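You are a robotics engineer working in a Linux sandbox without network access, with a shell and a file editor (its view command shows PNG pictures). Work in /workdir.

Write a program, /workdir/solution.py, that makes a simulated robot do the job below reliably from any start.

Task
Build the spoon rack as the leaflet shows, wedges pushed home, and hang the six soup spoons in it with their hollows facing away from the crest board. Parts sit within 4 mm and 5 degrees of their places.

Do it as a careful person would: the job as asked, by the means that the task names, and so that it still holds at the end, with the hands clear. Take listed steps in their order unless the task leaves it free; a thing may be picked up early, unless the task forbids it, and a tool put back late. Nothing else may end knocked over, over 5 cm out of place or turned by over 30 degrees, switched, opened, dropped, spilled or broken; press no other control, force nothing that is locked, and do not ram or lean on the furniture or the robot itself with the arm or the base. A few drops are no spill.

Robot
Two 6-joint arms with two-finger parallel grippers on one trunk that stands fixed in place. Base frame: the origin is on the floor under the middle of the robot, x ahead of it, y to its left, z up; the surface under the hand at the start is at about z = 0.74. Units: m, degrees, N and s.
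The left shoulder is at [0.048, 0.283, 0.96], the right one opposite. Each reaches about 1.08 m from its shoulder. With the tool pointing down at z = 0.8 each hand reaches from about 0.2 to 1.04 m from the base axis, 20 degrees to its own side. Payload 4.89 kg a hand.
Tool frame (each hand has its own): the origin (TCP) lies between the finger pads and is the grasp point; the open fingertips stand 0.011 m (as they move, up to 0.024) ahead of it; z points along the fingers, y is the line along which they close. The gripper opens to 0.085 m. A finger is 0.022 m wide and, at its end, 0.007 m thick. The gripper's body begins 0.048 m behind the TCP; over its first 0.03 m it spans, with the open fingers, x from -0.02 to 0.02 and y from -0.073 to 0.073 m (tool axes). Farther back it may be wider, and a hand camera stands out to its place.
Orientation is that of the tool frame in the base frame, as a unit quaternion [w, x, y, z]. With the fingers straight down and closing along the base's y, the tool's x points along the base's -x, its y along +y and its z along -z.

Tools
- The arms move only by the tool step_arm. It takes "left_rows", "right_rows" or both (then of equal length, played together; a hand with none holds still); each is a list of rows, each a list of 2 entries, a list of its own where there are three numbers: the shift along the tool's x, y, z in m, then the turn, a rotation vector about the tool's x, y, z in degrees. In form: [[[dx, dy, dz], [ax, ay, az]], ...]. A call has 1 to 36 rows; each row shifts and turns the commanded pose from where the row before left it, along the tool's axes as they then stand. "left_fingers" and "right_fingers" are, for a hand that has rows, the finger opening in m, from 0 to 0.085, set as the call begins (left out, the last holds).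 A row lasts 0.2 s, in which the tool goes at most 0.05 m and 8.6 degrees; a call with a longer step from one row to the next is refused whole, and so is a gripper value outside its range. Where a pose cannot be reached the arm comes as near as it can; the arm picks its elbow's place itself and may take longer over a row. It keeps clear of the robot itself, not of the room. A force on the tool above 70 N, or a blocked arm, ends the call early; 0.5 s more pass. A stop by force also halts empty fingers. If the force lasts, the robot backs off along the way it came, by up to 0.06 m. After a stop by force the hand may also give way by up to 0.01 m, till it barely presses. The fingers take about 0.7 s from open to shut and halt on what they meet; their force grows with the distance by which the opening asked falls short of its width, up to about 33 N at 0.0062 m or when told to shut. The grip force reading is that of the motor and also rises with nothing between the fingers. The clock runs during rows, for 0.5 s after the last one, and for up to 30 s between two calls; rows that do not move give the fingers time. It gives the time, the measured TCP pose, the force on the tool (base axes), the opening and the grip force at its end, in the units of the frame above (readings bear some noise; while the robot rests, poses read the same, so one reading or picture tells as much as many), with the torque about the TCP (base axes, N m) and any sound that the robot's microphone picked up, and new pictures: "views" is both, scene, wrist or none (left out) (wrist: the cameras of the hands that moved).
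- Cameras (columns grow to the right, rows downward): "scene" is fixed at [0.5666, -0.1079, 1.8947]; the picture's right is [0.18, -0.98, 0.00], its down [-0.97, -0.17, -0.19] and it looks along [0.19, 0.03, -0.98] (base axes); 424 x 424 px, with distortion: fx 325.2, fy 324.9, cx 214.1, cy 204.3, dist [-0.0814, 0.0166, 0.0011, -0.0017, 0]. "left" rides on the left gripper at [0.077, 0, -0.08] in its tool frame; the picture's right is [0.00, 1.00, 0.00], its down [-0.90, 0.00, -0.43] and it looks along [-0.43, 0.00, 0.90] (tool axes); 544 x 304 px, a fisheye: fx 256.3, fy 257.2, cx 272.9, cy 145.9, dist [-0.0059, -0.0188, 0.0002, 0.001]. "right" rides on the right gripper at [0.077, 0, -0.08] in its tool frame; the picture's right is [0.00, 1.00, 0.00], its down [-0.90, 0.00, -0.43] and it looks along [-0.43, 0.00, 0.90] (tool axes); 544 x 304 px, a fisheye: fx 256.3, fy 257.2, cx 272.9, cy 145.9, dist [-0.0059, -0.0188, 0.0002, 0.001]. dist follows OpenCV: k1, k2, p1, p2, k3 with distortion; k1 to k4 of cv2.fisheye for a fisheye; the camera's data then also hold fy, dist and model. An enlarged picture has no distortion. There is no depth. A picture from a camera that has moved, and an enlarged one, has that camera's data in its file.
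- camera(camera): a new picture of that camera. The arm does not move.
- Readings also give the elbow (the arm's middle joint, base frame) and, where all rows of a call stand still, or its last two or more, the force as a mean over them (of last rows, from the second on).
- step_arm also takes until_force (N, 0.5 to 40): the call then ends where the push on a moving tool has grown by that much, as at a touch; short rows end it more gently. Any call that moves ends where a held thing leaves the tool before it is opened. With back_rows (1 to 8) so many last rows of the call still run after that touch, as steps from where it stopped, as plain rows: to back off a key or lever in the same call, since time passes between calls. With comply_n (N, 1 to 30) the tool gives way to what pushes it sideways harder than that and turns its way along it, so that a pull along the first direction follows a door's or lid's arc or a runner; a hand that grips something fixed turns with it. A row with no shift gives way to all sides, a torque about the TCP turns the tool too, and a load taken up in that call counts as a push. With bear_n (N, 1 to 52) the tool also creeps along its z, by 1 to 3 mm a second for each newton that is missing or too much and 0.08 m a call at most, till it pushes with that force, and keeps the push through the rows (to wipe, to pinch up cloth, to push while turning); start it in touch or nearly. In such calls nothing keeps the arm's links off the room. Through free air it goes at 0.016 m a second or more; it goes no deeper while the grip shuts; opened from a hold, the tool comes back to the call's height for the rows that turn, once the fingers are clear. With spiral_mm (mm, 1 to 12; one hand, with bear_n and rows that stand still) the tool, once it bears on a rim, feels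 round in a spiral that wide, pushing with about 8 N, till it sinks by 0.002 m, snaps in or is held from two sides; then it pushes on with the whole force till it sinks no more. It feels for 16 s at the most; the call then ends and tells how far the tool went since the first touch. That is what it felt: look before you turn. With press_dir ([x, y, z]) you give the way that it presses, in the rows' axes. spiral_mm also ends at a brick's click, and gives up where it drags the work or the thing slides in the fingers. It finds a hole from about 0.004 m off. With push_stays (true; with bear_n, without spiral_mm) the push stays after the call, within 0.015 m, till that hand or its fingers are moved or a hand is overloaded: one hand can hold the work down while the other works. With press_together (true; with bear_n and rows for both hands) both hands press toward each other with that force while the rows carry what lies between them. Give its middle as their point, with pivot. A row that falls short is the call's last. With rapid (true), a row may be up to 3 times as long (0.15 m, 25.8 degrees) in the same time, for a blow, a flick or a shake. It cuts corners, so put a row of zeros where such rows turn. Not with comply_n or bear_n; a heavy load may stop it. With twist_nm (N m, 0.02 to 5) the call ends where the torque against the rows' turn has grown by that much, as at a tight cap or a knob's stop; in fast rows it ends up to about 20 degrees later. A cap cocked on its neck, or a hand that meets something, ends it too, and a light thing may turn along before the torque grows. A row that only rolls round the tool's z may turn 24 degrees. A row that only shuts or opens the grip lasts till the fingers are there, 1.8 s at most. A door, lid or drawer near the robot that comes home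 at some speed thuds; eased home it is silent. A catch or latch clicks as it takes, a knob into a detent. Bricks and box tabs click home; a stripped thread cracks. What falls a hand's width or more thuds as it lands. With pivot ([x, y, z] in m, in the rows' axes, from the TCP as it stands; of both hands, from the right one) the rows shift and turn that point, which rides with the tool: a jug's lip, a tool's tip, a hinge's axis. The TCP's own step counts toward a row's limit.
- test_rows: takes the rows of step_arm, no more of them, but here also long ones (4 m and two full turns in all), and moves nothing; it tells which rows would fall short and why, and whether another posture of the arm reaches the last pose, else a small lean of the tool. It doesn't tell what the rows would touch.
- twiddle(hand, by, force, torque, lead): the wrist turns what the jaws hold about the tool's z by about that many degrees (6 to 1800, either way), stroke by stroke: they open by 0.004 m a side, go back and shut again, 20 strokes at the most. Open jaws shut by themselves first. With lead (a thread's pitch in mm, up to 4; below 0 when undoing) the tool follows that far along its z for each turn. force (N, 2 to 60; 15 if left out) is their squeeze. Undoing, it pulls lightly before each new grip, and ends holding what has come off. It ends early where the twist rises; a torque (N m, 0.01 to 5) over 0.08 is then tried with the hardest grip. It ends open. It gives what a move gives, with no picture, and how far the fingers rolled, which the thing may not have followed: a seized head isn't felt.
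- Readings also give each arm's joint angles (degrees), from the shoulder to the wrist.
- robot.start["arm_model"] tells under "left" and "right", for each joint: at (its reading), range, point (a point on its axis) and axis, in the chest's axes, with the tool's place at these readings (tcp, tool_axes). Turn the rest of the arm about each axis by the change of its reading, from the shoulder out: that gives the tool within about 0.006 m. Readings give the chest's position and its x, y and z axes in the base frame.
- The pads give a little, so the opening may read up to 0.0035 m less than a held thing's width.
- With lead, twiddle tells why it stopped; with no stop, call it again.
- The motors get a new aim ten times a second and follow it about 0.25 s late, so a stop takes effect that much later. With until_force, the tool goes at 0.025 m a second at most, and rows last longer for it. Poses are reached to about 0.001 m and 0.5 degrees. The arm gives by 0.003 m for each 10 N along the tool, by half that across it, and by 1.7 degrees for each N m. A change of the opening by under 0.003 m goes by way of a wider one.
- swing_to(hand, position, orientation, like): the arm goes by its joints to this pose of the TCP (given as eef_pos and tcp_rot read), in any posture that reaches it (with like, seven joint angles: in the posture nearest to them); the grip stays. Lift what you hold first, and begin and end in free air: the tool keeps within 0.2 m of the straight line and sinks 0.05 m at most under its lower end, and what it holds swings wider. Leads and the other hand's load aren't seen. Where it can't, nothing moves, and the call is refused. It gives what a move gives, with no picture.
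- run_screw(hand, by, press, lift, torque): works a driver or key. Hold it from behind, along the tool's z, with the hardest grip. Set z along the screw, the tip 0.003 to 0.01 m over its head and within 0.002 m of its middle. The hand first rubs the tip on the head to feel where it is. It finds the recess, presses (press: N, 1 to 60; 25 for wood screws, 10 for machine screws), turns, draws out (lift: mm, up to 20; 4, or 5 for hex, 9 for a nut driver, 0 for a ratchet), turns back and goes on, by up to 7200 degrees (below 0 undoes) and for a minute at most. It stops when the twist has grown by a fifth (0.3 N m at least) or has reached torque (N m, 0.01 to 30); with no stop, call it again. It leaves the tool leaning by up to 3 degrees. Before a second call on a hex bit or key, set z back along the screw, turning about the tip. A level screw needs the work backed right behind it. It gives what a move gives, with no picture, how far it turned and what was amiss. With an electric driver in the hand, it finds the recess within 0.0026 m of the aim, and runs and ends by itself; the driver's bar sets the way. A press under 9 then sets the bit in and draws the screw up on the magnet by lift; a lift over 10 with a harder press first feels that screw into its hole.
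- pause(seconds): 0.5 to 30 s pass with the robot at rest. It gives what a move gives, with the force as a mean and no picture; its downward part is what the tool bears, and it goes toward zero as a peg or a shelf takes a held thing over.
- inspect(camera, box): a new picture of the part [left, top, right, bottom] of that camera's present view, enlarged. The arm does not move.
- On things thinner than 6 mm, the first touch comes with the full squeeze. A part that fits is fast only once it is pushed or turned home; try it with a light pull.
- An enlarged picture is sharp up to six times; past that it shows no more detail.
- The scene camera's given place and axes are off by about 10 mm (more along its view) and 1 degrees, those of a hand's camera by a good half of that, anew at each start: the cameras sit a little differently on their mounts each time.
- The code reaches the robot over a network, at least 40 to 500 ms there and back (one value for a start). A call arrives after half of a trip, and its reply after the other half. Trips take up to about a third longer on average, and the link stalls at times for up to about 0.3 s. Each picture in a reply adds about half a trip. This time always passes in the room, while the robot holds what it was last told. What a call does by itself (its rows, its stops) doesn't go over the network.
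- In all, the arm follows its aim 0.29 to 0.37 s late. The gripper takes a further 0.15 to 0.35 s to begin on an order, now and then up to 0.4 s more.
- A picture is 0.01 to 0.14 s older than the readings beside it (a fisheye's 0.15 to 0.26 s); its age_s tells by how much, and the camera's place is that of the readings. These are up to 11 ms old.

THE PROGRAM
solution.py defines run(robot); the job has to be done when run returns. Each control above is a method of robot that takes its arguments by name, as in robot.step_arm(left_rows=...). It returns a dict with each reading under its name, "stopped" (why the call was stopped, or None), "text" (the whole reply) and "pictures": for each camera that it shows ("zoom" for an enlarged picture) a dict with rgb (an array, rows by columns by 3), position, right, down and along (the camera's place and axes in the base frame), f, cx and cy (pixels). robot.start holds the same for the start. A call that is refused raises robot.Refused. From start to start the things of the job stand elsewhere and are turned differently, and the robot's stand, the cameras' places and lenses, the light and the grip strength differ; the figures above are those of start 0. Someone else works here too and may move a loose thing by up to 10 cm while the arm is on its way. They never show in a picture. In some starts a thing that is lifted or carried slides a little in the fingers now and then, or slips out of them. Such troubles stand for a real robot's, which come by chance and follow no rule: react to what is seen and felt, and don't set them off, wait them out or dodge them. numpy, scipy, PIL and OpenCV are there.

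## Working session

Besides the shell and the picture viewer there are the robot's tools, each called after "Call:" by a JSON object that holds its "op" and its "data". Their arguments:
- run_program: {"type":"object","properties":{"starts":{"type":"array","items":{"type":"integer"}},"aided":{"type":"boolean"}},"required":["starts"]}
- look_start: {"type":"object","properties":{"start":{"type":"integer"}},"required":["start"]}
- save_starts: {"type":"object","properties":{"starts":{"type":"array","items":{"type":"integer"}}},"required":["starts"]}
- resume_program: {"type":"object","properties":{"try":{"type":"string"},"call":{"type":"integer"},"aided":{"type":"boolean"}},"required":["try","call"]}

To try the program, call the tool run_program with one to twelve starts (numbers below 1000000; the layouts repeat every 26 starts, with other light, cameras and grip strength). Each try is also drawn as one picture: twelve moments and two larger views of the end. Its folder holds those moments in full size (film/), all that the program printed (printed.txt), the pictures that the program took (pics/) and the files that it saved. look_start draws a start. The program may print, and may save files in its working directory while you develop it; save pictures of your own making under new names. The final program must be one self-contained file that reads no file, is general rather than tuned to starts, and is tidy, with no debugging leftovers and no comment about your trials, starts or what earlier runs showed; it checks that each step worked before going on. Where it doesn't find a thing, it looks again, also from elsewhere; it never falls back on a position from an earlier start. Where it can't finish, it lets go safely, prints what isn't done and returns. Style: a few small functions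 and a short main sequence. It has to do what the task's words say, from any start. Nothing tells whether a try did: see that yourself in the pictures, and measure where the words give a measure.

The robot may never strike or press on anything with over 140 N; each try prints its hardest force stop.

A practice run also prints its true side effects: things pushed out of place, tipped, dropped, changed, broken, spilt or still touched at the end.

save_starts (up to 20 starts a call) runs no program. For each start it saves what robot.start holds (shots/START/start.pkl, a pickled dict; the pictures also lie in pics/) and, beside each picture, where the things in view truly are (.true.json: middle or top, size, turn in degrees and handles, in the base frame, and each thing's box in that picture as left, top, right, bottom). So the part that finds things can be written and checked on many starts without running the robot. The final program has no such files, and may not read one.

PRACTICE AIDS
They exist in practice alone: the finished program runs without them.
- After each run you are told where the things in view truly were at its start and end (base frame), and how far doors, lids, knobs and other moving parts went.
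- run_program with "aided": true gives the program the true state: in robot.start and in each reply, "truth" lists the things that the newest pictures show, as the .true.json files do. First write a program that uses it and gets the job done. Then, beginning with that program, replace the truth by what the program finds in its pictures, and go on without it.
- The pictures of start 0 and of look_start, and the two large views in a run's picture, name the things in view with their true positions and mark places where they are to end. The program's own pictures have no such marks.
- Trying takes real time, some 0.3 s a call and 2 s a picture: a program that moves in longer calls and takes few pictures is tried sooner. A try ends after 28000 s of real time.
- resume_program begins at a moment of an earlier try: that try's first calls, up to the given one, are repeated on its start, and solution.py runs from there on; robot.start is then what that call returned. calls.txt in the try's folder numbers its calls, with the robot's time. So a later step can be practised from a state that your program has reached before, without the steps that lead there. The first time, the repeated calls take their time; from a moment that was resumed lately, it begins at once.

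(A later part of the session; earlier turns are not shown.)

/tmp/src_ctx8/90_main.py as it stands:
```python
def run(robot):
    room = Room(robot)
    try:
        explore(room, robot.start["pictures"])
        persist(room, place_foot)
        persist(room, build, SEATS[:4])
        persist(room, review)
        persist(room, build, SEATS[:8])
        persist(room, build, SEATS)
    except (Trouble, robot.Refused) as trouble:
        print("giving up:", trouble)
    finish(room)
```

```bash
cd /workdir && cat src/60_plans.py
```

```text
# ---------------------------------------------------------------- how to hold a part and where to put it

class Grip:
    """A way to hold a part: the fingers come from above and close along the part's axis "across" at a spot.

    With lying, the spot lies under the part and the fingertips stay just above it. Fingers that are twisted about z or
    banked about x turn the part as they shut, so that the tool's pose in the part's frame goes from pose to hold.
    A rough grip only serves to move a part aside.
    """

    def __init__(self, spot, across, width, spare, lean, sign, twist, bank, lying, rough, cost):
        along, (cosine, sine, _), middle = np.cross(across, Z), heading(lean), np.array(spot) * (1, 1, 0)
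        z = along * sine - Z * cosine
        tip = along * 13 * sine * abs(sine) + Z * (1 + 11 * abs(sine)) if lying else 13 * z
        self.hold = frame(spot + tip - z * fingertip(width), sign * across, z)
        self.pose = pose(*middle, rz=twist) @ pose(rx=bank) @ pose(*-middle) @ self.hold
        self.width, self.bank, self.rough = width, bank, rough
        self.opening = min(width / heading(twist)[0] + 24 * abs(np.tan(np.radians(twist))) + spare, 85)
        self.cost = cost + (lean / 57) ** 2 + (twist / 25) ** 2 + (bank / 16) ** 2 + rough


def grips(spots, across, width, spare, leans, twists=(0,), banks=(0,), lying=True, rough=False, far=np.inf):
    """All grips at these spots; a spot costs more the farther it is from the first, 1 at the distance far."""
    return [Grip(spot, across, width, spare, *angles, lying, rough, (norm(np.subtract(spot, spots[0])) / far) ** 2)
            for spot, *angles in itertools.product(spots, leans, (1, -1), twists, banks)]


def rough_grips(*places):
    """Rough grips, deep and shallow, across a part that lies along x: for each x, the width there and the most bank."""
    found = []
    for x, width, most in places:
        found += grips([(x, 0, -6)], Y, width, 12, ROUGH_LEANS, (0, -25, 25, -45, 45, -57, 57), rough=True)
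        found += grips([(x, 0, -6), (x, 0, -3.5)], Y, width, 9, range(-48, 49, 16), (0, -25, 25),
                       range(-most, most + 1, 12), rough=True, far=2) if most else []
    return found


def overturned(shape, candidates):
    """These grips, for a part that lies overturned."""
    for grip in candidates:
        grip.pose, grip.hold = inv(OVERTURNED[shape][0]) @ [grip.pose, grip.hold]
    return candidates


class Grips:
    """Those of some grips that clear the part itself, with their numbers as arrays.

    bulks holds the balls that fill each gripper, open and as its fingertips come together.
    """

    def __init__(self, shape, candidates):
        self.each = []
        for grip in candidates:
            balls = placed(grip.pose, gripper_balls(grip.opening))
            if (Thing(shape, pose()).distance(balls[:, :3]) - balls[:, 3]).min() > (0.5 if shape is FOOT else 2):
                self.each.append(grip)
        self.poses, self.holds, self.costs, self.banks, self.rough = (
            np.array([getattr(grip, name) for grip in self.each]) for name in ("pose", "hold", "cost", "bank", "rough"))
        shut = np.array([gripper_balls(grip.width + 2) for grip in self.each])
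        self.bulks = np.hstack([[gripper_balls(grip.opening) for grip in self.each], shut[:, shut[0, :, 3] < 4]])


LEANS, ROUGH_LEANS = range(-70, 71, 10), (-60, -52, -45, -40, -33, -24, -12, 0, 12, 24, 33, 40, 45, 52, 60)
GRIPS = {shape: Grips(shape, candidates) for shape, candidates in (
    (FOOT, grips([(x, 0, -7) for x in (-115.15, 115.15)], X, 19.7, 4.8, (-16, -8, 0, 8, 16))),
    (SIDE, grips([(0, 14.5, 132), (0, -2, 124), (0, -34, 76)], X, 10, 24, LEANS, lying=False, far=90)),
    (SHELF, grips([(x, 0, -6) for x in (0, -22, 22, -45, 45, -70, 70)], Y, 44, 14, LEANS, far=60)
     + grips([(x, 0, z) for z in (-6, -2) for x in (0, -45, 45)], Y, 44, 14, range(-48, 49, 16), (0,), range(-36, 37, 12),
             rough=True, far=60)),
    (CREST, grips([(x, 0, z - abs(x) / 8) for z in (54, 70) for x in (0, -20, 20, -40, 40, -60, 60, -80, 80)], Y, 8, 24,
                  LEANS, lying=False, far=60)),
    (WEDGE, grips([(-20, 0, -5)], Y, 13, 16, range(0, 51, 10)) + rough_grips((-12, 13, 0), (12, 10, 0))
     + grips([(0, 0, -6)], X, 48, 14, ROUGH_LEANS, range(-24, 25, 8), rough=True)
     + overturned(WEDGE, grips([(0, 0, -6)], X, 48, 14, ROUGH_LEANS, (0, -16, 16), rough=True)
                  + rough_grips((-12, 12, 0)))),
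    (LONG_SPOON, grips([(46, 0, -6)], Y, 25, 16, range(-10, 41, 10))
     + rough_grips((44, 25, 12), (72, 18, 24), (100, 15, 24), (130, 16, 24))
     + overturned(LONG_SPOON, rough_grips((44, 25, 0), (130, 16, 0)))),
    (SHORT_SPOON, grips([(33, 0, -6)], Y, 25, 14, range(-10, 41, 10))
     + rough_grips((34, 24, 12), (60, 17, 24), (88, 15, 24))
     + overturned(SHORT_SPOON, rough_grips((34, 24, 0), (88, 15, 0)))))}
# Shifts along the fingers' pads and across them, to either side, at which a part feels for its opening.
PECKS = {SIDE: [(0, 0.8), (2.5, 0), (0, 1.6), (5, 0), (0, 2.4)], WEDGE: [(0, 1.4), (0, 2.8)],
         SHELF: [(0.8, 0), (1.6, 0), (0, 1.8), (2.4, 0)], CREST: [(3, 0), (0, 1.4), (6, 0), (0, 2.8), (9, 0)],
         **dict.fromkeys(SMALL[1:], [(2, 0), (0, 1.4), (0, 2.8), (4, 0), (6, 0)])}


class Seat:
    """A place in the rack: the part's pose there, and the direction it comes from.

    The part enters its opening the distance mouth before that pose, and is pushed on with this force till it is short
    of it. There the fingers open by spare.
    """

    def __init__(self, name, shape, where, out, mouth, short=0, force=10, spare=10):
        self.name, self.shape, self.pose, self.out, self.depth = name, shape, where, out, mouth - short
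        self.release, self.force, self.spare, self.beyond = shifted(where, out * short), force, spare, 0 if short else 5
        self.stage = out * (self.depth + 28) + Z * 12 * (shape is WEDGE)
        self.pecks = [(0, 0)] + [np.multiply(sign, shifts) for shifts in PECKS[shape] for sign in (1, -1)]


def hanging(x, y, z):
    return frame((x, y - 1, z), X, -Y)


SEATS = ([Seat("a side", SIDE, pose(x), Z, 20) for x in (SPAN, -SPAN)]
         + [Seat("the lower shelf", SHELF, pose(0, LOW_Y, 94), Z, 35),
            Seat("the upper shelf", SHELF, pose(0, HIGH_Y, 144), Z, 35)]
         + [Seat("a wedge", WEDGE, pose(end * 98.5, y, z, rz=90 + 90 * end), end * X, 30.5, 7.5, 3)
            for y, z in ((LOW_Y, 106), (HIGH_Y, 156)) for end in (1, -1)]
         + [Seat("the crest board", CREST, pose(0, CREST_Y, 150), Z, 40)]
         + [Seat(name, shape, hanging(x, y, z), Z, mouth, short, 3, spare)
            for name, shape, y, z, mouth in (("a long spoon", LONG_SPOON, HIGH_Y, 205, 92),
                                             ("a short spoon", SHORT_SPOON, LOW_Y, 138.5, 64))
            for x, short, spare in ((55, 20, 21), (-55, 20, 21), (0, 11, 15))])


def strains(room, things, shape, tools, lift, wanted=True):
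    """How hard it is to come to these tool poses (by place and grip) and to lift a part off there.

    The costs are given by place, hand and grip, and are infinite for what is impossible or not wanted.
    """
    costs = np.full((len(tools), 2, tools.shape[1]), np.inf)
    for index, hand in enumerate(room.hands):
        place, grip = np.nonzero(np.broadcast_to(wanted, costs.shape)[:, index] & hand.lens.calibrated)
        tool = tools[place, grip]
        joints = hand.joints(np.stack([tool, shifted(tool, 4 * Z), tool @ pose(z=-BACK), shifted(tool, lift)], 1))
        slack = hand.slack(joints).min(-1)
        place, grip, joints, slack = (array[slack > 0] for array in (place, grip, joints, slack))
        gaps = hand.clearance(joints, GRIPS[shape].bulks[grip, None], things)
        cost = (np.maximum(20 - slack, 0) / 10) ** 2 + np.maximum((0, 5, 15, 15) - gaps, 0) @ (0, 0.5, 0.1, 0.1)
        costs[place, index, grip] = np.where((gaps > (0.2, 0.2, 6, 6)).all(1), cost, np.inf)
    return costs


def taking(room, things, thing):
    """The cost of taking a thing up from among these things, by hand and grip; a bank may only offset its roll."""
    known, others = GRIPS[thing.shape], [other for other in things if other is not thing]
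    held = np.array([[hand.load is thing and grip is hand.grasp for grip in known.each] for hand in room.hands])
    if held.any():
        return np.where(held, 0, np.inf)
    tools, rolled = thing.pose @ known.poses, roll(thing.pose)
    tried = sum(8 * np.exp(-remoteness(tools, miss) / 40) for miss in room.misses)
    wanted = abs(known.banks + rolled) + abs(known.banks) < abs(rolled) + 8
    return known.costs + tried + strains(room, others, thing.shape, tools[None], LIFT, wanted)[0]


def seating(room, things, seat, site, wanted=True):
    """The cost of putting a part in its seat with the foot at this site, by the part's turn, hand and grip."""
    known = GRIPS[seat.shape]
    tools = np.array([site @ seat.release @ turn @ known.holds for turn in seat.shape.turns])
    return strains(room, things, seat.shape, tools, site[:3, :3] @ seat.stage, wanted & ~known.rough)


def floor_plan(room, things, clutter=True):
    """The distance on the bench to these things, and to the clutter and the edges of the working area."""
    taken = room.layers[-1][0].values < 0
    taken[:-CORNER[1] // CELL] = taken[:, :-CORNER[0] // CELL] = taken[-1] = taken[:, -1] = True
    taken = np.uint8(taken & clutter)
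    for thing in things:
        outline = (carry(inv(room.bench) @ thing.pose, thing.shape.balls[:, :3])[:, :2] - CORNER) / CELL
        cv2.fillConvexPoly(taken, cv2.convexHull(np.int32(np.rint(outline))), 1)
    return Field(taken > 0, CORNER, CELL)


def floor_gaps(room, plan, shape, places):
    """The least distance in a floor plan for a part at each of these places."""
    local, points = inv(room.bench) @ places, [*shape.balls[::2, :3], shape.centre]
    return functools.reduce(np.minimum, (plan(local[..., :2, :3] @ point + local[..., :2, 3]) for point in points))


def free_spots(room, things, shape):
    """Poses at which a part can lie on the bench, and a cost for each that has little room around it."""
    draws = np.random.default_rng(0).uniform((55, 60, 0), (420, room.length, 360), (6000, 3))
    spots = np.array([room.bench @ pose(x, y, shape.thick / 2, rz=angle) for x, y, angle in draws])
    gaps = floor_gaps(room, floor_plan(room, things), shape, spots)
    return spots[gaps > 18][:700], np.maximum(36 - gaps[gaps > 18][:700], 0) / 8


class Move:
    """A thing, the hand and the grip for it, and where it is to go: into a seat with a turn, or else to a spot."""

    def __init__(self, room, thing, costs, targets, seat=None):
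        target, hand, grip = np.unravel_index(costs.argmin(), costs.shape)
        self.cost, self.thing, self.seat, self.target = costs.min(), thing, seat, targets[target]
        self.hand, self.grip = room.hands[hand], GRIPS[thing.shape].each[grip]


def direct_move(room, thing, seat):
    take = taking(room, room.things, thing) + (np.inf if thing.awry else 0)
    put = seating(room, room.without(thing), seat, room.rack[0].pose, np.isfinite(take))
    way = remoteness(room.rack[0].pose @ seat.pose @ thing.shape.turns, thing.pose, 0) / 200
    return Move(room, thing, take + put + (way - way.min())[:, None, None], thing.shape.turns, seat)


def relay_move(room, seat, things, thing):
    """A move to a free spot among these things from which the part can best go on to the seat.

    An overturned part is turned back on the way, or else is brought to where that can be done.
    """
    known, others = GRIPS[thing.shape], [other for other in things if other is not thing]
    take, (spots, cramped) = taking(room, room.things, thing), free_spots(room, things, thing.shape)

    def reaching(places, tools, costs):
        handy = np.isfinite(costs) & (costs <= np.sort(costs)[..., 11:12])
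        return costs + strains(room, others, thing.shape, places[:, None] @ tools, LIFT, handy)

    def relay(places, costs, onward):
        astray = 20 + norm(places[:, :3, 3] - carry(things[0].pose, -200 * Y), axis=1) / 50
        later = 2 + cramped + remoteness(places, thing.pose) / 500 + np.minimum(onward.min((1, 2)), astray)
        return Move(room, thing, reaching(places, known.holds, costs) + later[:, None, None], places)

    seated = reaching(spots, known.poses, known.costs + seating(room, others, seat, things[0].pose).min(0))
    if abs(roll(thing.origin if thing in room.loads() else thing.pose)) < 65 or thing.shape not in OVERTURNED:
        return relay(spots, take, seated)
    lying, drop = OVERTURNED[thing.shape]
    unfit = np.where(np.maximum(lying @ known.holds, drop @ known.holds)[:, 2, 2] < -0.2, 0, np.inf)
    move = relay(spots @ drop, take + unfit, seated)
    if np.isinf(move.cost):
        move = relay(spots @ lying, take, reaching(spots @ lying, known.poses, known.costs + unfit))
    return move


def best_move(room, seat, *parts):
    """The easiest move that brings one of the parts into the seat or nearer to it; it may be impossible."""
    later = room.things + [Thing(seat.shape, room.rack[0].pose @ seat.pose)]
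    now = {thing: min(taking(room, room.things, thing).min(), 20) for thing in parts}
    urgency = {thing: min(taking(room, later, thing).min(), 20) - now[thing] - norm(thing.centre - later[-1].centre) / 200
               for thing in parts}
    moves = [direct_move(room, thing, seat) for thing in parts]
    if min(move.cost for move in moves) > 4 and seat.shape in LOOSE:
        thing = min(parts, key=now.get)
        moves.append(relay_move(room, seat, room.things, thing))
        moves[-1].cost += 3 * thing.relays
    return min(moves, key=lambda move: move.cost - urgency[move.thing])


def facing(room, where):
    """The foot's pose, end for end if need be, such that the rack will face the front of the bench."""
    return max((where @ turn for turn in FOOT.turns), key=lambda site: site[:3, 1] @ room.bench[:3, 0])


def built(site, count=len(SEATS)):
    """The foot at a site and so many parts in their seats."""
    return [Thing(FOOT, site)] + [Thing(seat.shape, site @ seat.pose) for seat in SEATS[:count]]


def site_cost(room, site, takes, waiting):
    """How hard it is to build the rack at this site and to take up the waiting parts from beside it.

    takes gives the cost of taking up the sides and the crest.
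    """
    around, total = [thing for thing in room.things if thing.shape in (STAND, LEAFLET, CREST)], 0
    for index, seat in sorted(enumerate(SEATS), key=lambda entry: entry[1].shape is not CREST):
        take = takes.get(seat.shape, GRIPS[seat.shape].costs)
        total += (take + seating(room, built(site, index) + around, seat, site, take < take.min() + 5)).min() ** 2
        if np.isinf(total):
            return total
    return total + sum(min(taking(room, built(site, 2 if thing.shape is SHELF else 4) + around, thing).min(), 12) ** 2
                       for thing in waiting)


class Drags:
    """The cheapest ways to drag the foot over the bench, on a grid of shifts and turns round its present pose."""

    def __init__(self, room):
        self.room, foot = room, room.rack[0]
        steps = np.meshgrid(np.arange(-168, 90, 8), np.arange(-200, 201, 10), np.arange(-124, 125, 4), indexing="ij")
        self.places = np.zeros(steps[0].shape + (4, 4)) + [pose(rz=angle) @ foot.pose for angle in steps[2][0, 0]]
        self.places[..., :3, 3] = foot.pose[:3, 3] + np.stack(steps[:2], -1) @ room.bench[:3, :2].T
        start, small = (steps[0] == 0) & (steps[1] == 0) & (steps[2] == 0), small_things(room)
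        gaps = floor_gaps(room, floor_plan(room, room.without(foot, *small)), FOOT, self.places)
        free = gaps >= min(gaps[start][0], 6)
        reached = np.zeros_like(free)
        for hand, grip in itertools.product(room.hands, GRIPS[FOOT].poses):
            reached[free & ~reached] = hand.slack(hand.joints(self.places[free & ~reached] @ grip)) > 4
        free &= reached
        tolls = np.where(free, 1 + np.maximum(16 - gaps, 0) / 4, np.inf)
        tolls[free] += 5 * (floor_gaps(room, floor_plan(room, small, False), FOOT, self.places[free]) < 8)
        self.costs, self.roomy = np.where(start, 0, np.inf), gaps > 9
        for _ in range(70):
            self.costs = np.minimum(self.costs, ndimage.minimum_filter(self.costs, 3) + tolls)

    def sites(self):
        """Cells with the foot pulled as near as it will come, at various turns and places along the bench."""
        cells = np.argwhere(np.isfinite(self.costs) & self.roomy)
        local = inv(self.room.bench) @ self.places[tuple(cells.T)]
        turns = np.degrees(np.arcsin(local[:, 0, 0] * np.sign(local[:, 1, 0])))
        order = np.argsort(local[:, 0, 3] + 0.3 * self.costs[tuple(cells.T)])
        groups = np.rint(np.c_[turns / 4, local[:, 1, 3] / 20])[order]
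        first = np.unique(groups, axis=0, return_index=True)[1]
        return [tuple(cell) for cell in cells[order[np.sort(first[abs(groups[first, 0]) < 12])]][:150]]

    def way(self, cell):
        """The foot's poses from the present one to that of a cell."""
        cells, costs = [np.array(cell)], np.pad(self.costs, 1, constant_values=np.inf)
        steps = np.array(sorted(itertools.product((-1, 0, 1), repeat=3), key=norm))
        while self.costs[tuple(cells[-1])] > 0:
            cells.append(cells[-1] + steps[np.argmin(costs[tuple((cells[-1] + 1 + steps).T)])])
        return self.places[tuple(np.array(cells[::-1]).T)]


def small_things(room):
    return [thing for thing in room.things if thing.shape in SMALL and not thing.seat]


def way_to_site(room):
    """The foot's poses on the way to a site where all seats can be reached; just one if it lies well."""
    takes = {shape: np.max([taking(room, room.things, thing) for thing in room.things if thing.shape is shape], 0)
             for shape in (SIDE, CREST)}
    waiting = [thing for thing in room.things
               if thing.shape is SHELF or thing.shape is WEDGE and np.isinf(taking(room, room.things, thing).min())]
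    present = site_cost(room, facing(room, room.rack[0].pose), takes, waiting)
    if present > 12:
        drags = Drags(room)
        costs = {cell: site_cost(room, facing(room, drags.places[cell]), takes, waiting) + drags.costs[cell] / 10
                 for cell in drags.sites()}
        cell = min(costs, key=costs.get, default=None)
        if cell and costs[cell] + 4 < present:
            return drags.way(cell)
    return room.rack[0].pose[None]
```

```bash
cd /workdir && cat src/70_survey.py src/80_tasks.py src/90_main.py
```

```text
# ---------------------------------------------------------------- finding things

CELL, CORNER = 2, np.array([-40, -40])
LEVEL = (7, 7, 0.01, 0.01, 0.01, 2.5)
# For each shape: its outline's height over the bench, how far a first guess may be off, and the merit that it needs.
GUESSES = {FOOT: (22, UNCALIBRATED, 1.3), STAND: (27, UNCALIBRATED, 1.05), LEAFLET_HEM: (1, LEVEL, 0.75),
           SHELF: (22, (4, 4, 6, 2, 3, 2), 0.9), WEDGE: (12, (4, 4, 1, 1, 1, 5), 1.25),
           LONG_SPOON: (22, (4, 4, 6, 10, 5, 3), 1.1), SHORT_SPOON: (22, (4, 4, 6, 10, 6, 4), 1.1),
           **dict.fromkeys(RESTS, (6, (1.5, 1.5, 0.01, 0.01, 0.01, 1.5), 0.8))}
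LOOSE = {SHELF: 2, LONG_SPOON: 3, SHORT_SPOON: 3, **dict.fromkeys(RESTS, 1), WEDGE: 4}
UNDERLAYS = (*RESTS, *RESTS.values())


def find_bench(views, within):
    """The bench's frame, from the green area that the views show within this distance."""
    points = lattice((-200, -1500), (1900, 1700), 5, BENCH)
    green = np.zeros(points.shape[:2], bool)
    for view in views:
        near = norm(points - view.eye, axis=-1) < within
        green |= (sample(view.usable * view.likeness("bench"), view.pixels(points)) > 0.6) & near
    green = ndimage.binary_opening(green, np.ones((4, 4)))
    if green.sum() < 4000:
        raise Trouble("the bench is not in view")
    labels = ndimage.label(ndimage.binary_dilation(green, iterations=20))[0] * green
    spots = points[labels == np.argmax(np.bincount(labels[green]))]
    hull = spots[spatial.ConvexHull(spots[:, :2]).vertices]
    turn = pose(rz=min(np.arange(-90, 90, 0.5), key=lambda angle: np.ptp(hull @ heading(angle))))
    return turn @ pose(*carry(inv(turn), hull).min(0))


def blanket(height, beyond=0):
    """A layer that covers the bench from this far to the left of its right edge."""
    return Field(np.pad(np.ones((160, 70), bool), 1), (-10, beyond - 10), 10), height


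def overview(room, offset=0):
    """Views of the bench from high above."""
    spots = zip(itertools.cycle((150 + offset, 400 - offset)), range(150, 1051, 150))
    return [look_at(room.hands, carry(room.bench, (x, y, 0)), 430) for x, y in spots]


def bench_points(room, level):
    return carry(room.bench, lattice(CORNER, (700, room.length), CELL, level))


def variants(room, thing):
    """Poses that are easily mistaken for the thing's; there are more where it may have fallen."""
    shape, fallen = thing.shape, thing.shape in room.dropped
    ends = [pose(), pose(rz=180)] if shape in (WEDGE, STAND, LEAFLET) else [pose()]
    rolls = [pose(rx=angle) for angle in (0, 22, -22, 44, -44)] if shape.bowl or fallen and shape is SHELF else [pose()]
    rolls += [lying @ pose(rx=angle) for lying in OVERTURNED.get(shape, ())[:fallen]
              for angle in ((0, 20, -20) if shape.bowl else (0,))]
    return [thing.pose] * (len(rolls) > 2) + [levelled(thing.pose) @ end @ rolled for end in ends for rolled in rolls]


def leeway(room, shape):
    """How far a first guess at the pose of a thing of this shape may be off."""
    return np.maximum(GUESSES[shape][1], (0, 0, 5, 6, 6, 0)) if shape in room.dropped else GUESSES[shape][1]


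def afloat(room, thing):
    """How far a part seems to lie above the bench, rest or board that bears it; below zero if it seems sunk in."""
    points = carry(thing.pose, thing.shape.points)
    gaps = [other.distance(points).min() for other in room.without(thing) if other.shape not in SMALL]
    return min(gaps + [points[:, 2].min() - BENCH])


def best_fit(room, things, views, starts, spread, borne=False, pivot=None):
    """Fits things that lie together from each of several poses for the first of them; keeps the best fit.

    A fit's merit is its support; with borne, it is less if the fit leaves the thing afloat or sunk.
    """
    parts, fits = [inv(things[0].pose) @ thing.pose for thing in things], []
    for start in starts:
        for thing, part in zip(things, parts):
            thing.pose = start @ part
        fits.append(Fit(things, views, spread, room.things, pivot))
        fits[-1].merit = fits[-1].support - (0.04 * max(abs(afloat(room, things[0])) - 1.5, 0) if borne else 0)
    best = max(fits, key=lambda fit: fit.merit)
    best.place(best.state)
    return best


def nearest(views, thing, count):
    return sorted(views, key=lambda view: norm(view.eye - thing.centre))[:count]


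def runs_on(image, x, y, angle):
    """From 0 to 1, how far a strip of walnut seems to run on past an end of a wedge that lies so in a plan view."""
    ends = ((x, y) + np.outer([-36, -31, 31, 36], heading(angle)[:2])) / CELL
    return abs(sample(image, ends.reshape(2, 2, 2))).mean(1).max()


def guesses(room, shape, views, raised=0):
    """Poses at which the views may show a thing of this shape that is not yet known, each with a score up to 1."""
    level = GUESSES[shape][0] + raised
    image = plan_view(views, shape.material, bench_points(room, level), room.things)[0]
    if shape is STAND:
        green = plan_view(views, "bench", bench_points(room, 0), room.things)[1]
        image = np.where(green < 0, -1, np.sqrt((1 - green) * np.maximum(image, 0)))
    found = [(score - 0.4 * (runs_on(image, x, y, angle) if shape is WEDGE else 0),
              room.bench @ pose(*CORNER + (x, y), level - shape.thick / 2, rz=angle) @ pose(*-shape.centre))
             for score, x, y, angle in matches(shape, image, CELL)]
    return sorted(found, key=lambda guess: -guess[0])


def overlaps(room, thing):
    """Whether the thing would lie where a known one does."""
    spine = carry(thing.pose, (thing.shape.balls[:, :3] + thing.shape.centre) / 2)
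    return any((other.distance(spine) < 2).mean() > 0.15 for other in room.things)


def discover(room, shape, views, count, raised=0):
    """Adds up to count things of this shape to the room, with what goes with them; returns those added."""
    found, added = [], []
    for score, where in guesses(room, shape, views, raised)[:count + 4] if count > 0 else []:
        things = [Thing(part, where @ offset) for part, offset in GROUPS.get(shape, [(shape, pose())])]
        starts = [where] if shape.bowl and shape not in room.dropped else variants(room, things[0])
        fit = best_fit(room, things, nearest(views, things[0], 3 if shape in LOOSE else 1), starts, leeway(room, shape))
        if not raised or abs(afloat(room, things[0])) < 5:
            found.append((score + fit.support, things))
    for merit, things in sorted(found, key=lambda entry: -entry[0]):
        if merit > GUESSES[shape][2] and count and (shape in RESTS or not overlaps(room, things[0])):
            room.things, added, count = room.things + things, added + things, count - 1
    return added


def insist(room, shape, views):
    """Finds the one thing of this shape, with more views if need be."""
    for offset in (120, 250, None):
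        things = discover(room, shape, views, 1)
        if things or offset is None:
            break
        views += overview(room, offset)
    if not things:
        raise Trouble(f"the {shape.name} was not found")
    return things


def working_length(room, views):
    """How far from the bench's right edge the first large thing to the left of the stand lies."""
    green = plan_view(views, "bench", bench_points(room, 0), room.things)[1]
    solid = ndimage.binary_opening((green[:, 30:280] >= 0) & (green[:, 30:280] < 0.3), np.ones((12, 30)))
    places = CORNER[1] + CELL * np.flatnonzero(solid.any(1))
    return min(places[places > carry(inv(room.bench), room.stock[0].centre)[1] + 130], default=room.length) - 5


def take_stock(room, views):
    """Finds the parts that lie about or have fallen on something, and the rests and other clutter between them."""
    room.things = [thing for thing in room.things if thing.seat or thing.shape not in (*LOOSE, *UNDERLAYS)]
    for raised in (0, 22, 115, 165):
        for shape, count in LOOSE.items():
            if not raised or shape in room.dropped:
                discover(room, shape, views, count - sum(thing.shape is shape for thing in room.things), raised)
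    points, low = bench_points(room, 12), [thing for thing in room.things if thing.shape in SMALL + UNDERLAYS]
    walnut = plan_view(views, "walnut", points, room.without(*low))[0]
    clutter = ndimage.binary_opening(abs(walnut) > 0.5, np.ones((3, 3)))
    for thing in low + room.rack + room.stock:
        clutter &= thing.distance(points) > (12 if thing.shape in UNDERLAYS else 7)
    room.layers = [blanket(130, room.length), (Field(clutter, CORNER, CELL), 11)]


def orient(room, pictures):
    """Finds the bench in the first pictures, and draws the arms clear of its wall."""
    views = [View(pictures["scene"], Lens(pictures["scene"]))] + [hand.view(pictures[hand.name]) for hand in room.hands]
    room.bench, room.layers = find_bench(views, 3000), [blanket(265)]
    for hand in room.hands:
        hand.withdraw()


def survey(room):
    """Finds all that is on the bench, and calibrates the hand cameras on the foot."""
    room.things, room.layers, room.length = [], [blanket(265)], 1400
    views, close = overview(room), []
    room.bench = find_bench(views, 800)
    room.rack, room.stock, leaflet = (insist(room, shape, views) for shape in (FOOT, STAND, LEAFLET_HEM))
    room.length = working_length(room, views)
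    room.layers = [blanket(130, room.length), blanket(45)]
    for hand in room.hands:
        if len(vantages(hand, room.rack[0].centre, 250, [], 0)) > 5:
            for _ in range(5):
                close.append(look_at([hand], room.rack[0].centre, 250, [v for v in close if v.lens is hand.lens], 75))
    if calibrate(views + close, room.rack[0]) > 0.4 or not room.working():
        raise Trouble("the views of the foot do not agree")
    room.bench, room.wall = find_bench(views, 800), 30
    best_fit(room, room.stock, nearest(views + close, room.stock[0], 5), [flat(room.stock[0].pose, STAND.thick)], LEVEL)
    Fit(leaflet, nearest(views, leaflet[0], 3), LEVEL, room.things)
    take_stock(room, views)
# ---------------------------------------------------------------- handling a part

def fit_loose(room, thing, views, starts, spread):
    """Fits a loose part; one that seems to lie level on the bench or on a rest's rails is laid quite flat there."""
    spoon = thing.shape.bowl > 0
    fit = best_fit(room, [thing], views, starts, spread, spoon)
    lying = laid(thing.shape, thing.pose, 14 * (spoon and thing.centre[2] > BENCH + 16))
    favour = 0.2 - 0.02 * abs(thing.centre[2] - carry(lying, thing.shape.centre)[2]) - 0.008 * apart(lying, thing.pose)[1]
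    if favour > 0.02:
        level = best_fit(room, [thing], views, [lying], np.array(LEVEL) / 4, spoon, shifted(pose(), thing.centre))
        fit = level if level.merit + favour > fit.merit else fit
        fit.place(fit.state)
    if spoon:
        thing.pose = shifted(thing.pose, -Z * np.clip(afloat(room, thing), -1.5, 2))
    thing.awry = abs(roll(thing.pose)) > 12
    return fit


def locate(room, thing, hands):
    """Looks at a thing from two sides and corrects its pose; returns the views."""
    views, known = [], thing.pose
    for _ in range(2):
        views.append(look_at(hands, thing.centre, 130 + thing.shape.radius, views))
    if thing in room.rack:
        fit = best_fit(room, room.rack, views, [flat(known, FOOT.thick)], LEVEL)
    elif thing in room.stock:
        Fit(room.stocked(), views, LEVEL, room.things)
        known, fit = thing.pose, Fit([thing], views, (0.5, 0.5, 0.3, 0.3, 0.3, 0.3), room.things)
    else:
        for base, rails in zip(room.things, room.things[1:]):
            if base.shape in RESTS and base.distance(thing.centre) < 100:
                Fit([base, rails], views, GUESSES[base.shape][1], room.things)
        fit = fit_loose(room, thing, views, variants(room, thing), leeway(room, thing.shape))
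    if fit.support < (0.42 if thing.shape.bowl else 0.5):
        thing.pose = known
        raise Trouble(f"the {thing.shape.name} is not where it was")
    return views


def grasp(room, move, views):
    """Shuts the fingers on a thing, after a last look from close by."""
    hand, thing, grip = move.hand, move.thing, move.grip
    hand.go(thing.pose @ grip.pose @ pose(z=-BACK), grip.opening)
    view = hand.look()
    last = Fit([Thing(thing.shape, thing.pose)], [view], (1, 1, 1, 0.7, 0.7, 0.7), room.without(thing))
    if last.seen > 10 and last.support < 0.3:
        raise Trouble(f"the {thing.shape.name} has been moved")
    if thing in room.rack:
        Fit([thing], views + [view], np.array(LEVEL) / 6, room.things)
    elif thing not in room.stock:
        fit_loose(room, thing, views + [view], [thing.pose], [1.5] * 6)
    goal = thing.pose @ grip.pose
    if not (hand.settle(goal @ pose(z=-14), 0.5 if thing.shape is FOOT else 1, pose(z=20))
            or hand.shift(goal[:3, 2] * 14, 3, until_force=5)):
        hand.settle(goal, 1, pose(z=20))
    short = (inv(hand.tool) @ goal)[2, 3] > 3.5
    if not short:
        hand.grip(0)
    if short or not -5 < hand.width - grip.width < (9 if grip.rough else 4):
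        room.misses.append(goal)
        hand.release(grip.opening)
        raise Trouble(f"the fingers did not get hold of the {thing.shape.name}")
    hand.adopt(thing, grip)
    thing.origin, thing.awry = thing.pose, thing.awry or grip.rough


def take(room, plan, move):
    """Takes a thing up, unless it is held already; plan gives the move anew once the thing has been looked at."""
    thing, views = move.thing, []
    if thing not in room.loads():
        views = locate(room, thing, [move.hand] if np.isfinite(move.cost) else room.working())
        move = plan(thing)
    if np.isinf(move.cost):
        raise Trouble(f"no grip brings the {thing.shape.name} nearer to its place")
    if views:
        grasp(room, move, views)
        move.hand.shift(LIFT, 6)
    return move


def put_down(hand, target):
    """Lowers the load at a pose till it is borne, and lets go."""
    thing, goal = hand.load, target @ inv(hand.hold)
    hand.go(shifted(goal, LIFT))
    hand.shift(Z * (goal[2, 3] - hand.tool[2, 3] - 2), 3, until_force=3)
    hand.release(hand.grasp.width + 22)
    thing.pose, thing.awry, thing.relays = laid(thing.shape, target), False, thing.relays + 1


def check_hold(room, hand, view):
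    """Corrects the load's pose in the hand from a view of it."""
    thing, fits = hand.load, []
    for spread in ((2, 0.4, 2, 1.5, 2.5, 1.5), (5, 0.6, 5, 2, 9, 2)):
        thing.pose = hand.tool @ hand.hold
        fits.append(Fit([thing], [view], spread, room.things, hand.tool))
    fit = fits[1] if fits[1].support > fits[0].support + 0.12 else fits[0]
    fit.place(fit.state)
    if fit.support > 0.5:
        hand.hold = inv(hand.tool) @ thing.pose
    thing.pose = hand.tool @ hand.hold


def check_rack(room, views, spread):
    """Corrects the rack's pose from views of its boards, or of the foot alone till both sides stand."""
    boards = [thing for thing in room.rack if thing.shape not in SMALL] if len(room.rack) > 2 else room.rack[:1]
    fit = Fit(boards, views, np.array(LEVEL) * spread / LEVEL[0], room.things)
    if fit.seen > 30 and fit.support < 0.33:
        fit.place(np.zeros(6))
        raise Trouble("the rack is not where it was")
    for thing in room.rack:
        thing.pose = thing.pose if thing in boards else fit.motion @ thing.pose


def seated_tool(room, move, hold, shift):
    """The tool's pose with the move's part, so held, at this shift from where it is to be let go."""
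    return room.rack[0].pose @ pose(*shift) @ move.seat.release @ move.target @ inv(hold)


def standing_out(room, move):
    """How far each point of the load is yet from where it is to be let go, along its way in."""
    site, seat = room.rack[0].pose, move.seat
    return carry(move.thing.pose - site @ seat.release @ move.target, seat.shape.balls[:, :3]) @ site[:3, :3] @ seat.out


def peck(room, move, along, across):
    """Pushes the load at its seat's opening, shifted so far along and across the pads; tells whether it went in."""
    hand, seat, view = move.hand, move.seat, move.hand.look()
    if seat.shape in LOOSE:
        check_hold(room, hand, view)
    check_rack(room, [view], 1.5)
    goal, out = seated_tool(room, move, hand.hold, 0 * Z), room.rack[0].pose[:3, :3] @ seat.out
    aside = 3 * Z if seat.shape is WEDGE else np.cross(goal[:3, 1], out) * along
    points = carry(hand.hold, seat.shape.balls[:, :3])
    lead = points @ goal[:3, :3].T @ out
    tip = pose(*points[lead < lead.min() + 1].mean(0))
    if not hand.settle(shifted(goal, out * (seat.depth + 7) + aside + goal[:3, 1] * across), tip=tip):
        if seat.shape is WEDGE:
            hand.shift(-6 * Z, 0.5, until_force=1.5)
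        hand.shift(-14 * out, 1.5, until_force=min(seat.force, 5))
        if seat.shape is SHELF:
            check_hold(room, hand, hand.look())
    if standing_out(room, move).max() < seat.depth - 3:
        hand.shift(-out * (standing_out(room, move).mean() + seat.beyond), 2, until_force=seat.force)
        if seat.shape is SHELF or standing_out(room, move).max() < 8:
            return True
    hand.shift(out * max(seat.depth + 12 - standing_out(room, move).min(), 8), 6)
    return False


def regrip(room, move):
    """Stands a side on the foot beside its slot, or the crest board in the forks, and grips it anew.

    That undoes any sliding in the fingers, which is hard to measure on a board that is seen edge on.
    """
    hand, thing, seat, grip = move.hand, move.thing, move.seat, move.grip
    aside, heights = (-0.12 * seat.pose[:3, 3], (20,)) if seat.shape is SIDE else (0 * X, (0, 15, 40))
    hand.shift(LIFT, 6)
    hand.hold = inv(grip.hold) @ pose(z=-45)
    above = seated_tool(room, move, hand.hold, aside + (seat.depth + 10) * Z)
    hand.go(above)
    hand.settle(above, 1)
    hand.shift(-(seat.depth + 63 - heights[0]) * Z, 2.5, until_force=2.5)
    hand.load, along = None, abs(seat.shape.plane[:3, 0])
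    hand.grip(grip.width + 5)
    starts = [room.rack[0].pose @ pose(*aside + height * Z) @ seat.pose @ move.target for height in heights]
    view = hand.look()
    check_rack(room, [view], 4)
    best_fit(room, [thing], [view], starts, np.r_[(0.7 + 7 * along) * (1, 1, 0.01), along + 0.01])
    hand.settle(thing.pose @ grip.pose, 1)
    hand.grip(0)
    if abs(hand.width - grip.width) > 4:
        hand.release(grip.opening)
        raise Trouble(f"the fingers lost the {thing.shape.name}")
    hand.adopt(thing, grip)
    hand.shift(12 * Z, 4)


def feel_in(room, move):
    """Carries the load to its seat and feels for the opening; tells whether it went in."""
    hand, seat = move.hand, move.seat
    stage = seated_tool(room, move, hand.hold, seat.stage)
    if seat.shape in LOOSE:
        hand.go(stage)
    elif not hand.go(stage, until_force=2.5) and peck(room, move, 0, 0):
        return True
    else:
        regrip(room, move)
    return any(peck(room, move, *shifts) for shifts in seat.pecks)


def insert(room, move):
    """Brings the load into its seat and lets go."""
    hand, thing, seat = move.hand, move.thing, move.seat
    if not feel_in(room, move):
        hand.shift(room.rack[0].pose[:3, :3] @ (seat.stage - seat.out * (seat.depth + 12)))
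        thing.awry = seat.shape in LOOSE
        room.dropped.add(seat.shape)
        raise Trouble(f"{seat.name} did not go in")
    hand.load, thing.pose, thing.seat = None, room.rack[0].pose @ seat.pose @ move.target, seat
    room.rack.append(thing)
    if seat.shape is WEDGE:
        hand.grip(move.grip.width + seat.spare)
        push_home(room, move, 27)
    else:
        hand.release(move.grip.width + seat.spare)


def push_home(room, move, distance):
    """Pushes on a part in its seat with the shut fingers, from this distance, till it is tight."""
    hand, out = move.hand, room.rack[0].pose[:3, :3] @ move.seat.out
    if not hand.settle(seated_tool(room, move, inv(move.grip.hold), distance * move.seat.out + 1.5 * Z), 1, pose(z=20)):
        hand.grip(0)
        hand.shift(-distance * out, 1, until_force=4 if move.seat.shape is WEDGE else 20)
    hand.shift(12 * out, 4)
    hand.shift(-BACK * hand.aim[:3, 2], 10)


# ---------------------------------------------------------------- checking the work

def at_home(room, thing, views):
    """Whether a part is all the way in its seat, by these views and as many more as it takes to tell."""
    spread = (4, 3, 3, 3, 6, 3) if thing.shape.bowl else (3, 1, 1, 1, 1, 2) if thing.shape is WEDGE else (2, 2, 2, 1, 1, 1)
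    for more in range(4):
        for _ in range(max(2 - len(views), more > 0)):
            views.append(look_at(room.working(), thing.centre, 230, views[-3:]))
            check_rack(room, views[-2:], 3)
        seated, out = thing.pose, room.rack[0].pose[:3, :3] @ thing.seat.out
        fit = best_fit(room, [thing], views[-2:], [shifted(seated, out * far) for far in (0, 6, 12, 18)], spread)
        home, thing.pose = thing.shape.bowl > 0 or (thing.pose - seated)[:3, 3] @ out < 2.2, seated
        if fit.support > 0.5 and (home and fit.seen > 35 or more > 1):
            return home
    room.rack.remove(thing)
    room.dropped.add(thing.shape)
    thing.pose, thing.seat = thing.origin, None
    raise Trouble(f"the {thing.shape.name} is not in its place")


def verify(room, thing, views):
    """Checks by eye that a part is in its seat, and pushes it home again if it stands out."""
    seat, distance = thing.seat, 34 if thing.shape is WEDGE else 70
    for _ in range(3):
        if at_home(room, thing, views):
            return
        costs = GRIPS[seat.shape].costs + seating(room, room.without(thing), seat, room.rack[0].pose)
        move = Move(room, thing, costs, seat.shape.turns, seat)
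        if np.isfinite(move.cost):
            move.hand.go(seated_tool(room, move, inv(move.grip.hold), distance * seat.out + 25 * Z), 20)
            push_home(room, move, distance)
        views.clear()
    print(f"{seat.name} may not be quite home")


def review(room, offset=0):
    """Looks the whole bench over again and finds the rack, the stand and, with empty hands, the loose parts anew."""
    views = overview(room, offset)
    for group in (room.rack, room.stocked()):
        starts = [group[0].pose]
        if Fit(group, nearest(views, group[0], 4), LEVEL, room.things).support < 0.45:
            room.things = room.without(*group)
            starts += [where @ turn for _, where in guesses(room, group[0].shape, views)[:3] for turn in FOOT.turns]
            room.things += group
            best_fit(room, group, nearest(views, group[0], 4), starts, LEVEL)
    if not room.loads():
        take_stock(room, views)


# ---------------------------------------------------------------- the steps of the job

def move_aside(room, thing, things):
    """Lays a small part down at a spot that is free among these things, if it can be got there."""
    plan = functools.partial(relay_move, room, next(seat for seat in SEATS if seat.shape is thing.shape), things)
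    move = plan(thing)
    if np.isfinite(move.cost):
        move = take(room, plan, move)
        put_down(move.hand, move.target)


def drag(room, way):
    """Drags the foot along as much of the way as one grip on the strip beside a slot allows."""
    foot, known = room.rack[0], GRIPS[FOOT]
    costs = np.maximum.accumulate(strains(room, room.without(foot), FOOT, way[:, None] @ known.poses, LIFT)) + known.costs
    count = np.isfinite(costs).any((1, 2)).sum()
    if count < 2:
        raise Trouble("the foot cannot be dragged")
    move = Move(room, foot, costs[count - 1:count], way[count - 1:])
    hand = move.hand
    grasp(room, move, locate(room, foot, [hand]))
    tools = [hand.aim, *way[1:count] @ inv(hand.hold) @ inv(hand.tool) @ hand.aim]
    hand.follow([tool for a, b in zip(tools, tools[1:]) for tool in between(a, b, 7, 2.5)])
    hand.release(move.grip.opening)
    locate(room, foot, [hand])


def place_foot(room):
    """Gets the foot to where all seats can be reached, with no small part in its way or shut in by the rack."""
    for _ in range(4):
        room.rack[0].pose = facing(room, room.rack[0].pose)
        way = way_to_site(room)
        passing = [Thing(FOOT, where) for where in way]
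        things = built(facing(room, way[-1])) + passing + room.without(room.rack[0])
        swept = floor_plan(room, passing, False)
        for thing in sorted(small_things(room), key=lambda thing: thing not in room.loads()):
            blocking = len(way) > 1 and floor_gaps(room, swept, thing.shape, thing.pose) < 8
            shut_in = taking(room, things, thing).min() > 3 + taking(room, room.things, thing).min()
            if blocking or shut_in or thing in room.loads():
                move_aside(room, thing, things)
        if len(way) == 1:
            break
        drag(room, way)
    room.rack[0].pose = facing(room, room.rack[0].pose)


def empty_seats(room, seats):
    return [seat for seat in seats if all(thing.seat is not seat for thing in room.rack)]


def fill(room, seat):
    """Brings a part into a seat, by way of free spots on the bench if need be."""
    for _ in range(4):
        parts = room.loads() or [thing for thing in room.things if thing.shape is seat.shape and not thing.seat]
        if not parts:
            raise Trouble(f"{seat.name} was not found")
        move = take(room, functools.partial(best_move, room, seat), best_move(room, seat, *parts))
        if move.seat:
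            insert(room, move)
            return verify(room, move.thing, [move.hand.look()])
        put_down(move.hand, move.target)
    raise Trouble(f"{seat.name} could not be brought within reach")


def build(room, seats):
    """Checks all that is in the rack and fills those of these seats that are empty, till none is left."""
    while True:
        views = []
        for thing in [] if room.loads() else room.rack[1:]:
            verify(room, thing, views)
        if not empty_seats(room, seats):
            return
        for seat in empty_seats(room, seats):
            fill(room, seat)


def persist(room, step, *arguments):
    """Does a step; after trouble, looks the bench over and takes the step up again, eight times at most for one part."""
    setbacks = []
    while True:
        try:
            if setbacks and step is not survey:
                review(room, (0, 120, 250)[len(setbacks) % 3])
            return step(room, *arguments)
        except Trouble as trouble:
            setbacks.append(len(room.rack))
            if setbacks.count(len(room.rack)) > 8:
                raise
            print(f"{trouble}; looking again")


def finish(room):
    """Puts back what is still held, draws the hands clear and tells what is not done."""
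    for hand in sorted(room.hands, key=Hand.resting):
        try:
            if hand.load:
                put_down(hand, hand.load.origin)
            hand.go(hand.rest)
        except (Trouble, hand.robot.Refused) as trouble:
            print(trouble)
    missing = [seat.name for seat in empty_seats(room, SEATS)]
    print("not in the rack: " + ", ".join(missing) if missing else "the rack is built and the spoons hang in it")
def run(robot):
    room = Room(robot)
    try:
        orient(room, robot.start["pictures"])
        persist(room, survey)
        persist(room, place_foot)
        persist(room, build, SEATS[:4])
        persist(room, review)
        persist(room, build, SEATS[:8])
        persist(room, build, SEATS)
    except (Trouble, robot.Refused) as trouble:
        print("giving up:", trouble)
    finish(room)
```

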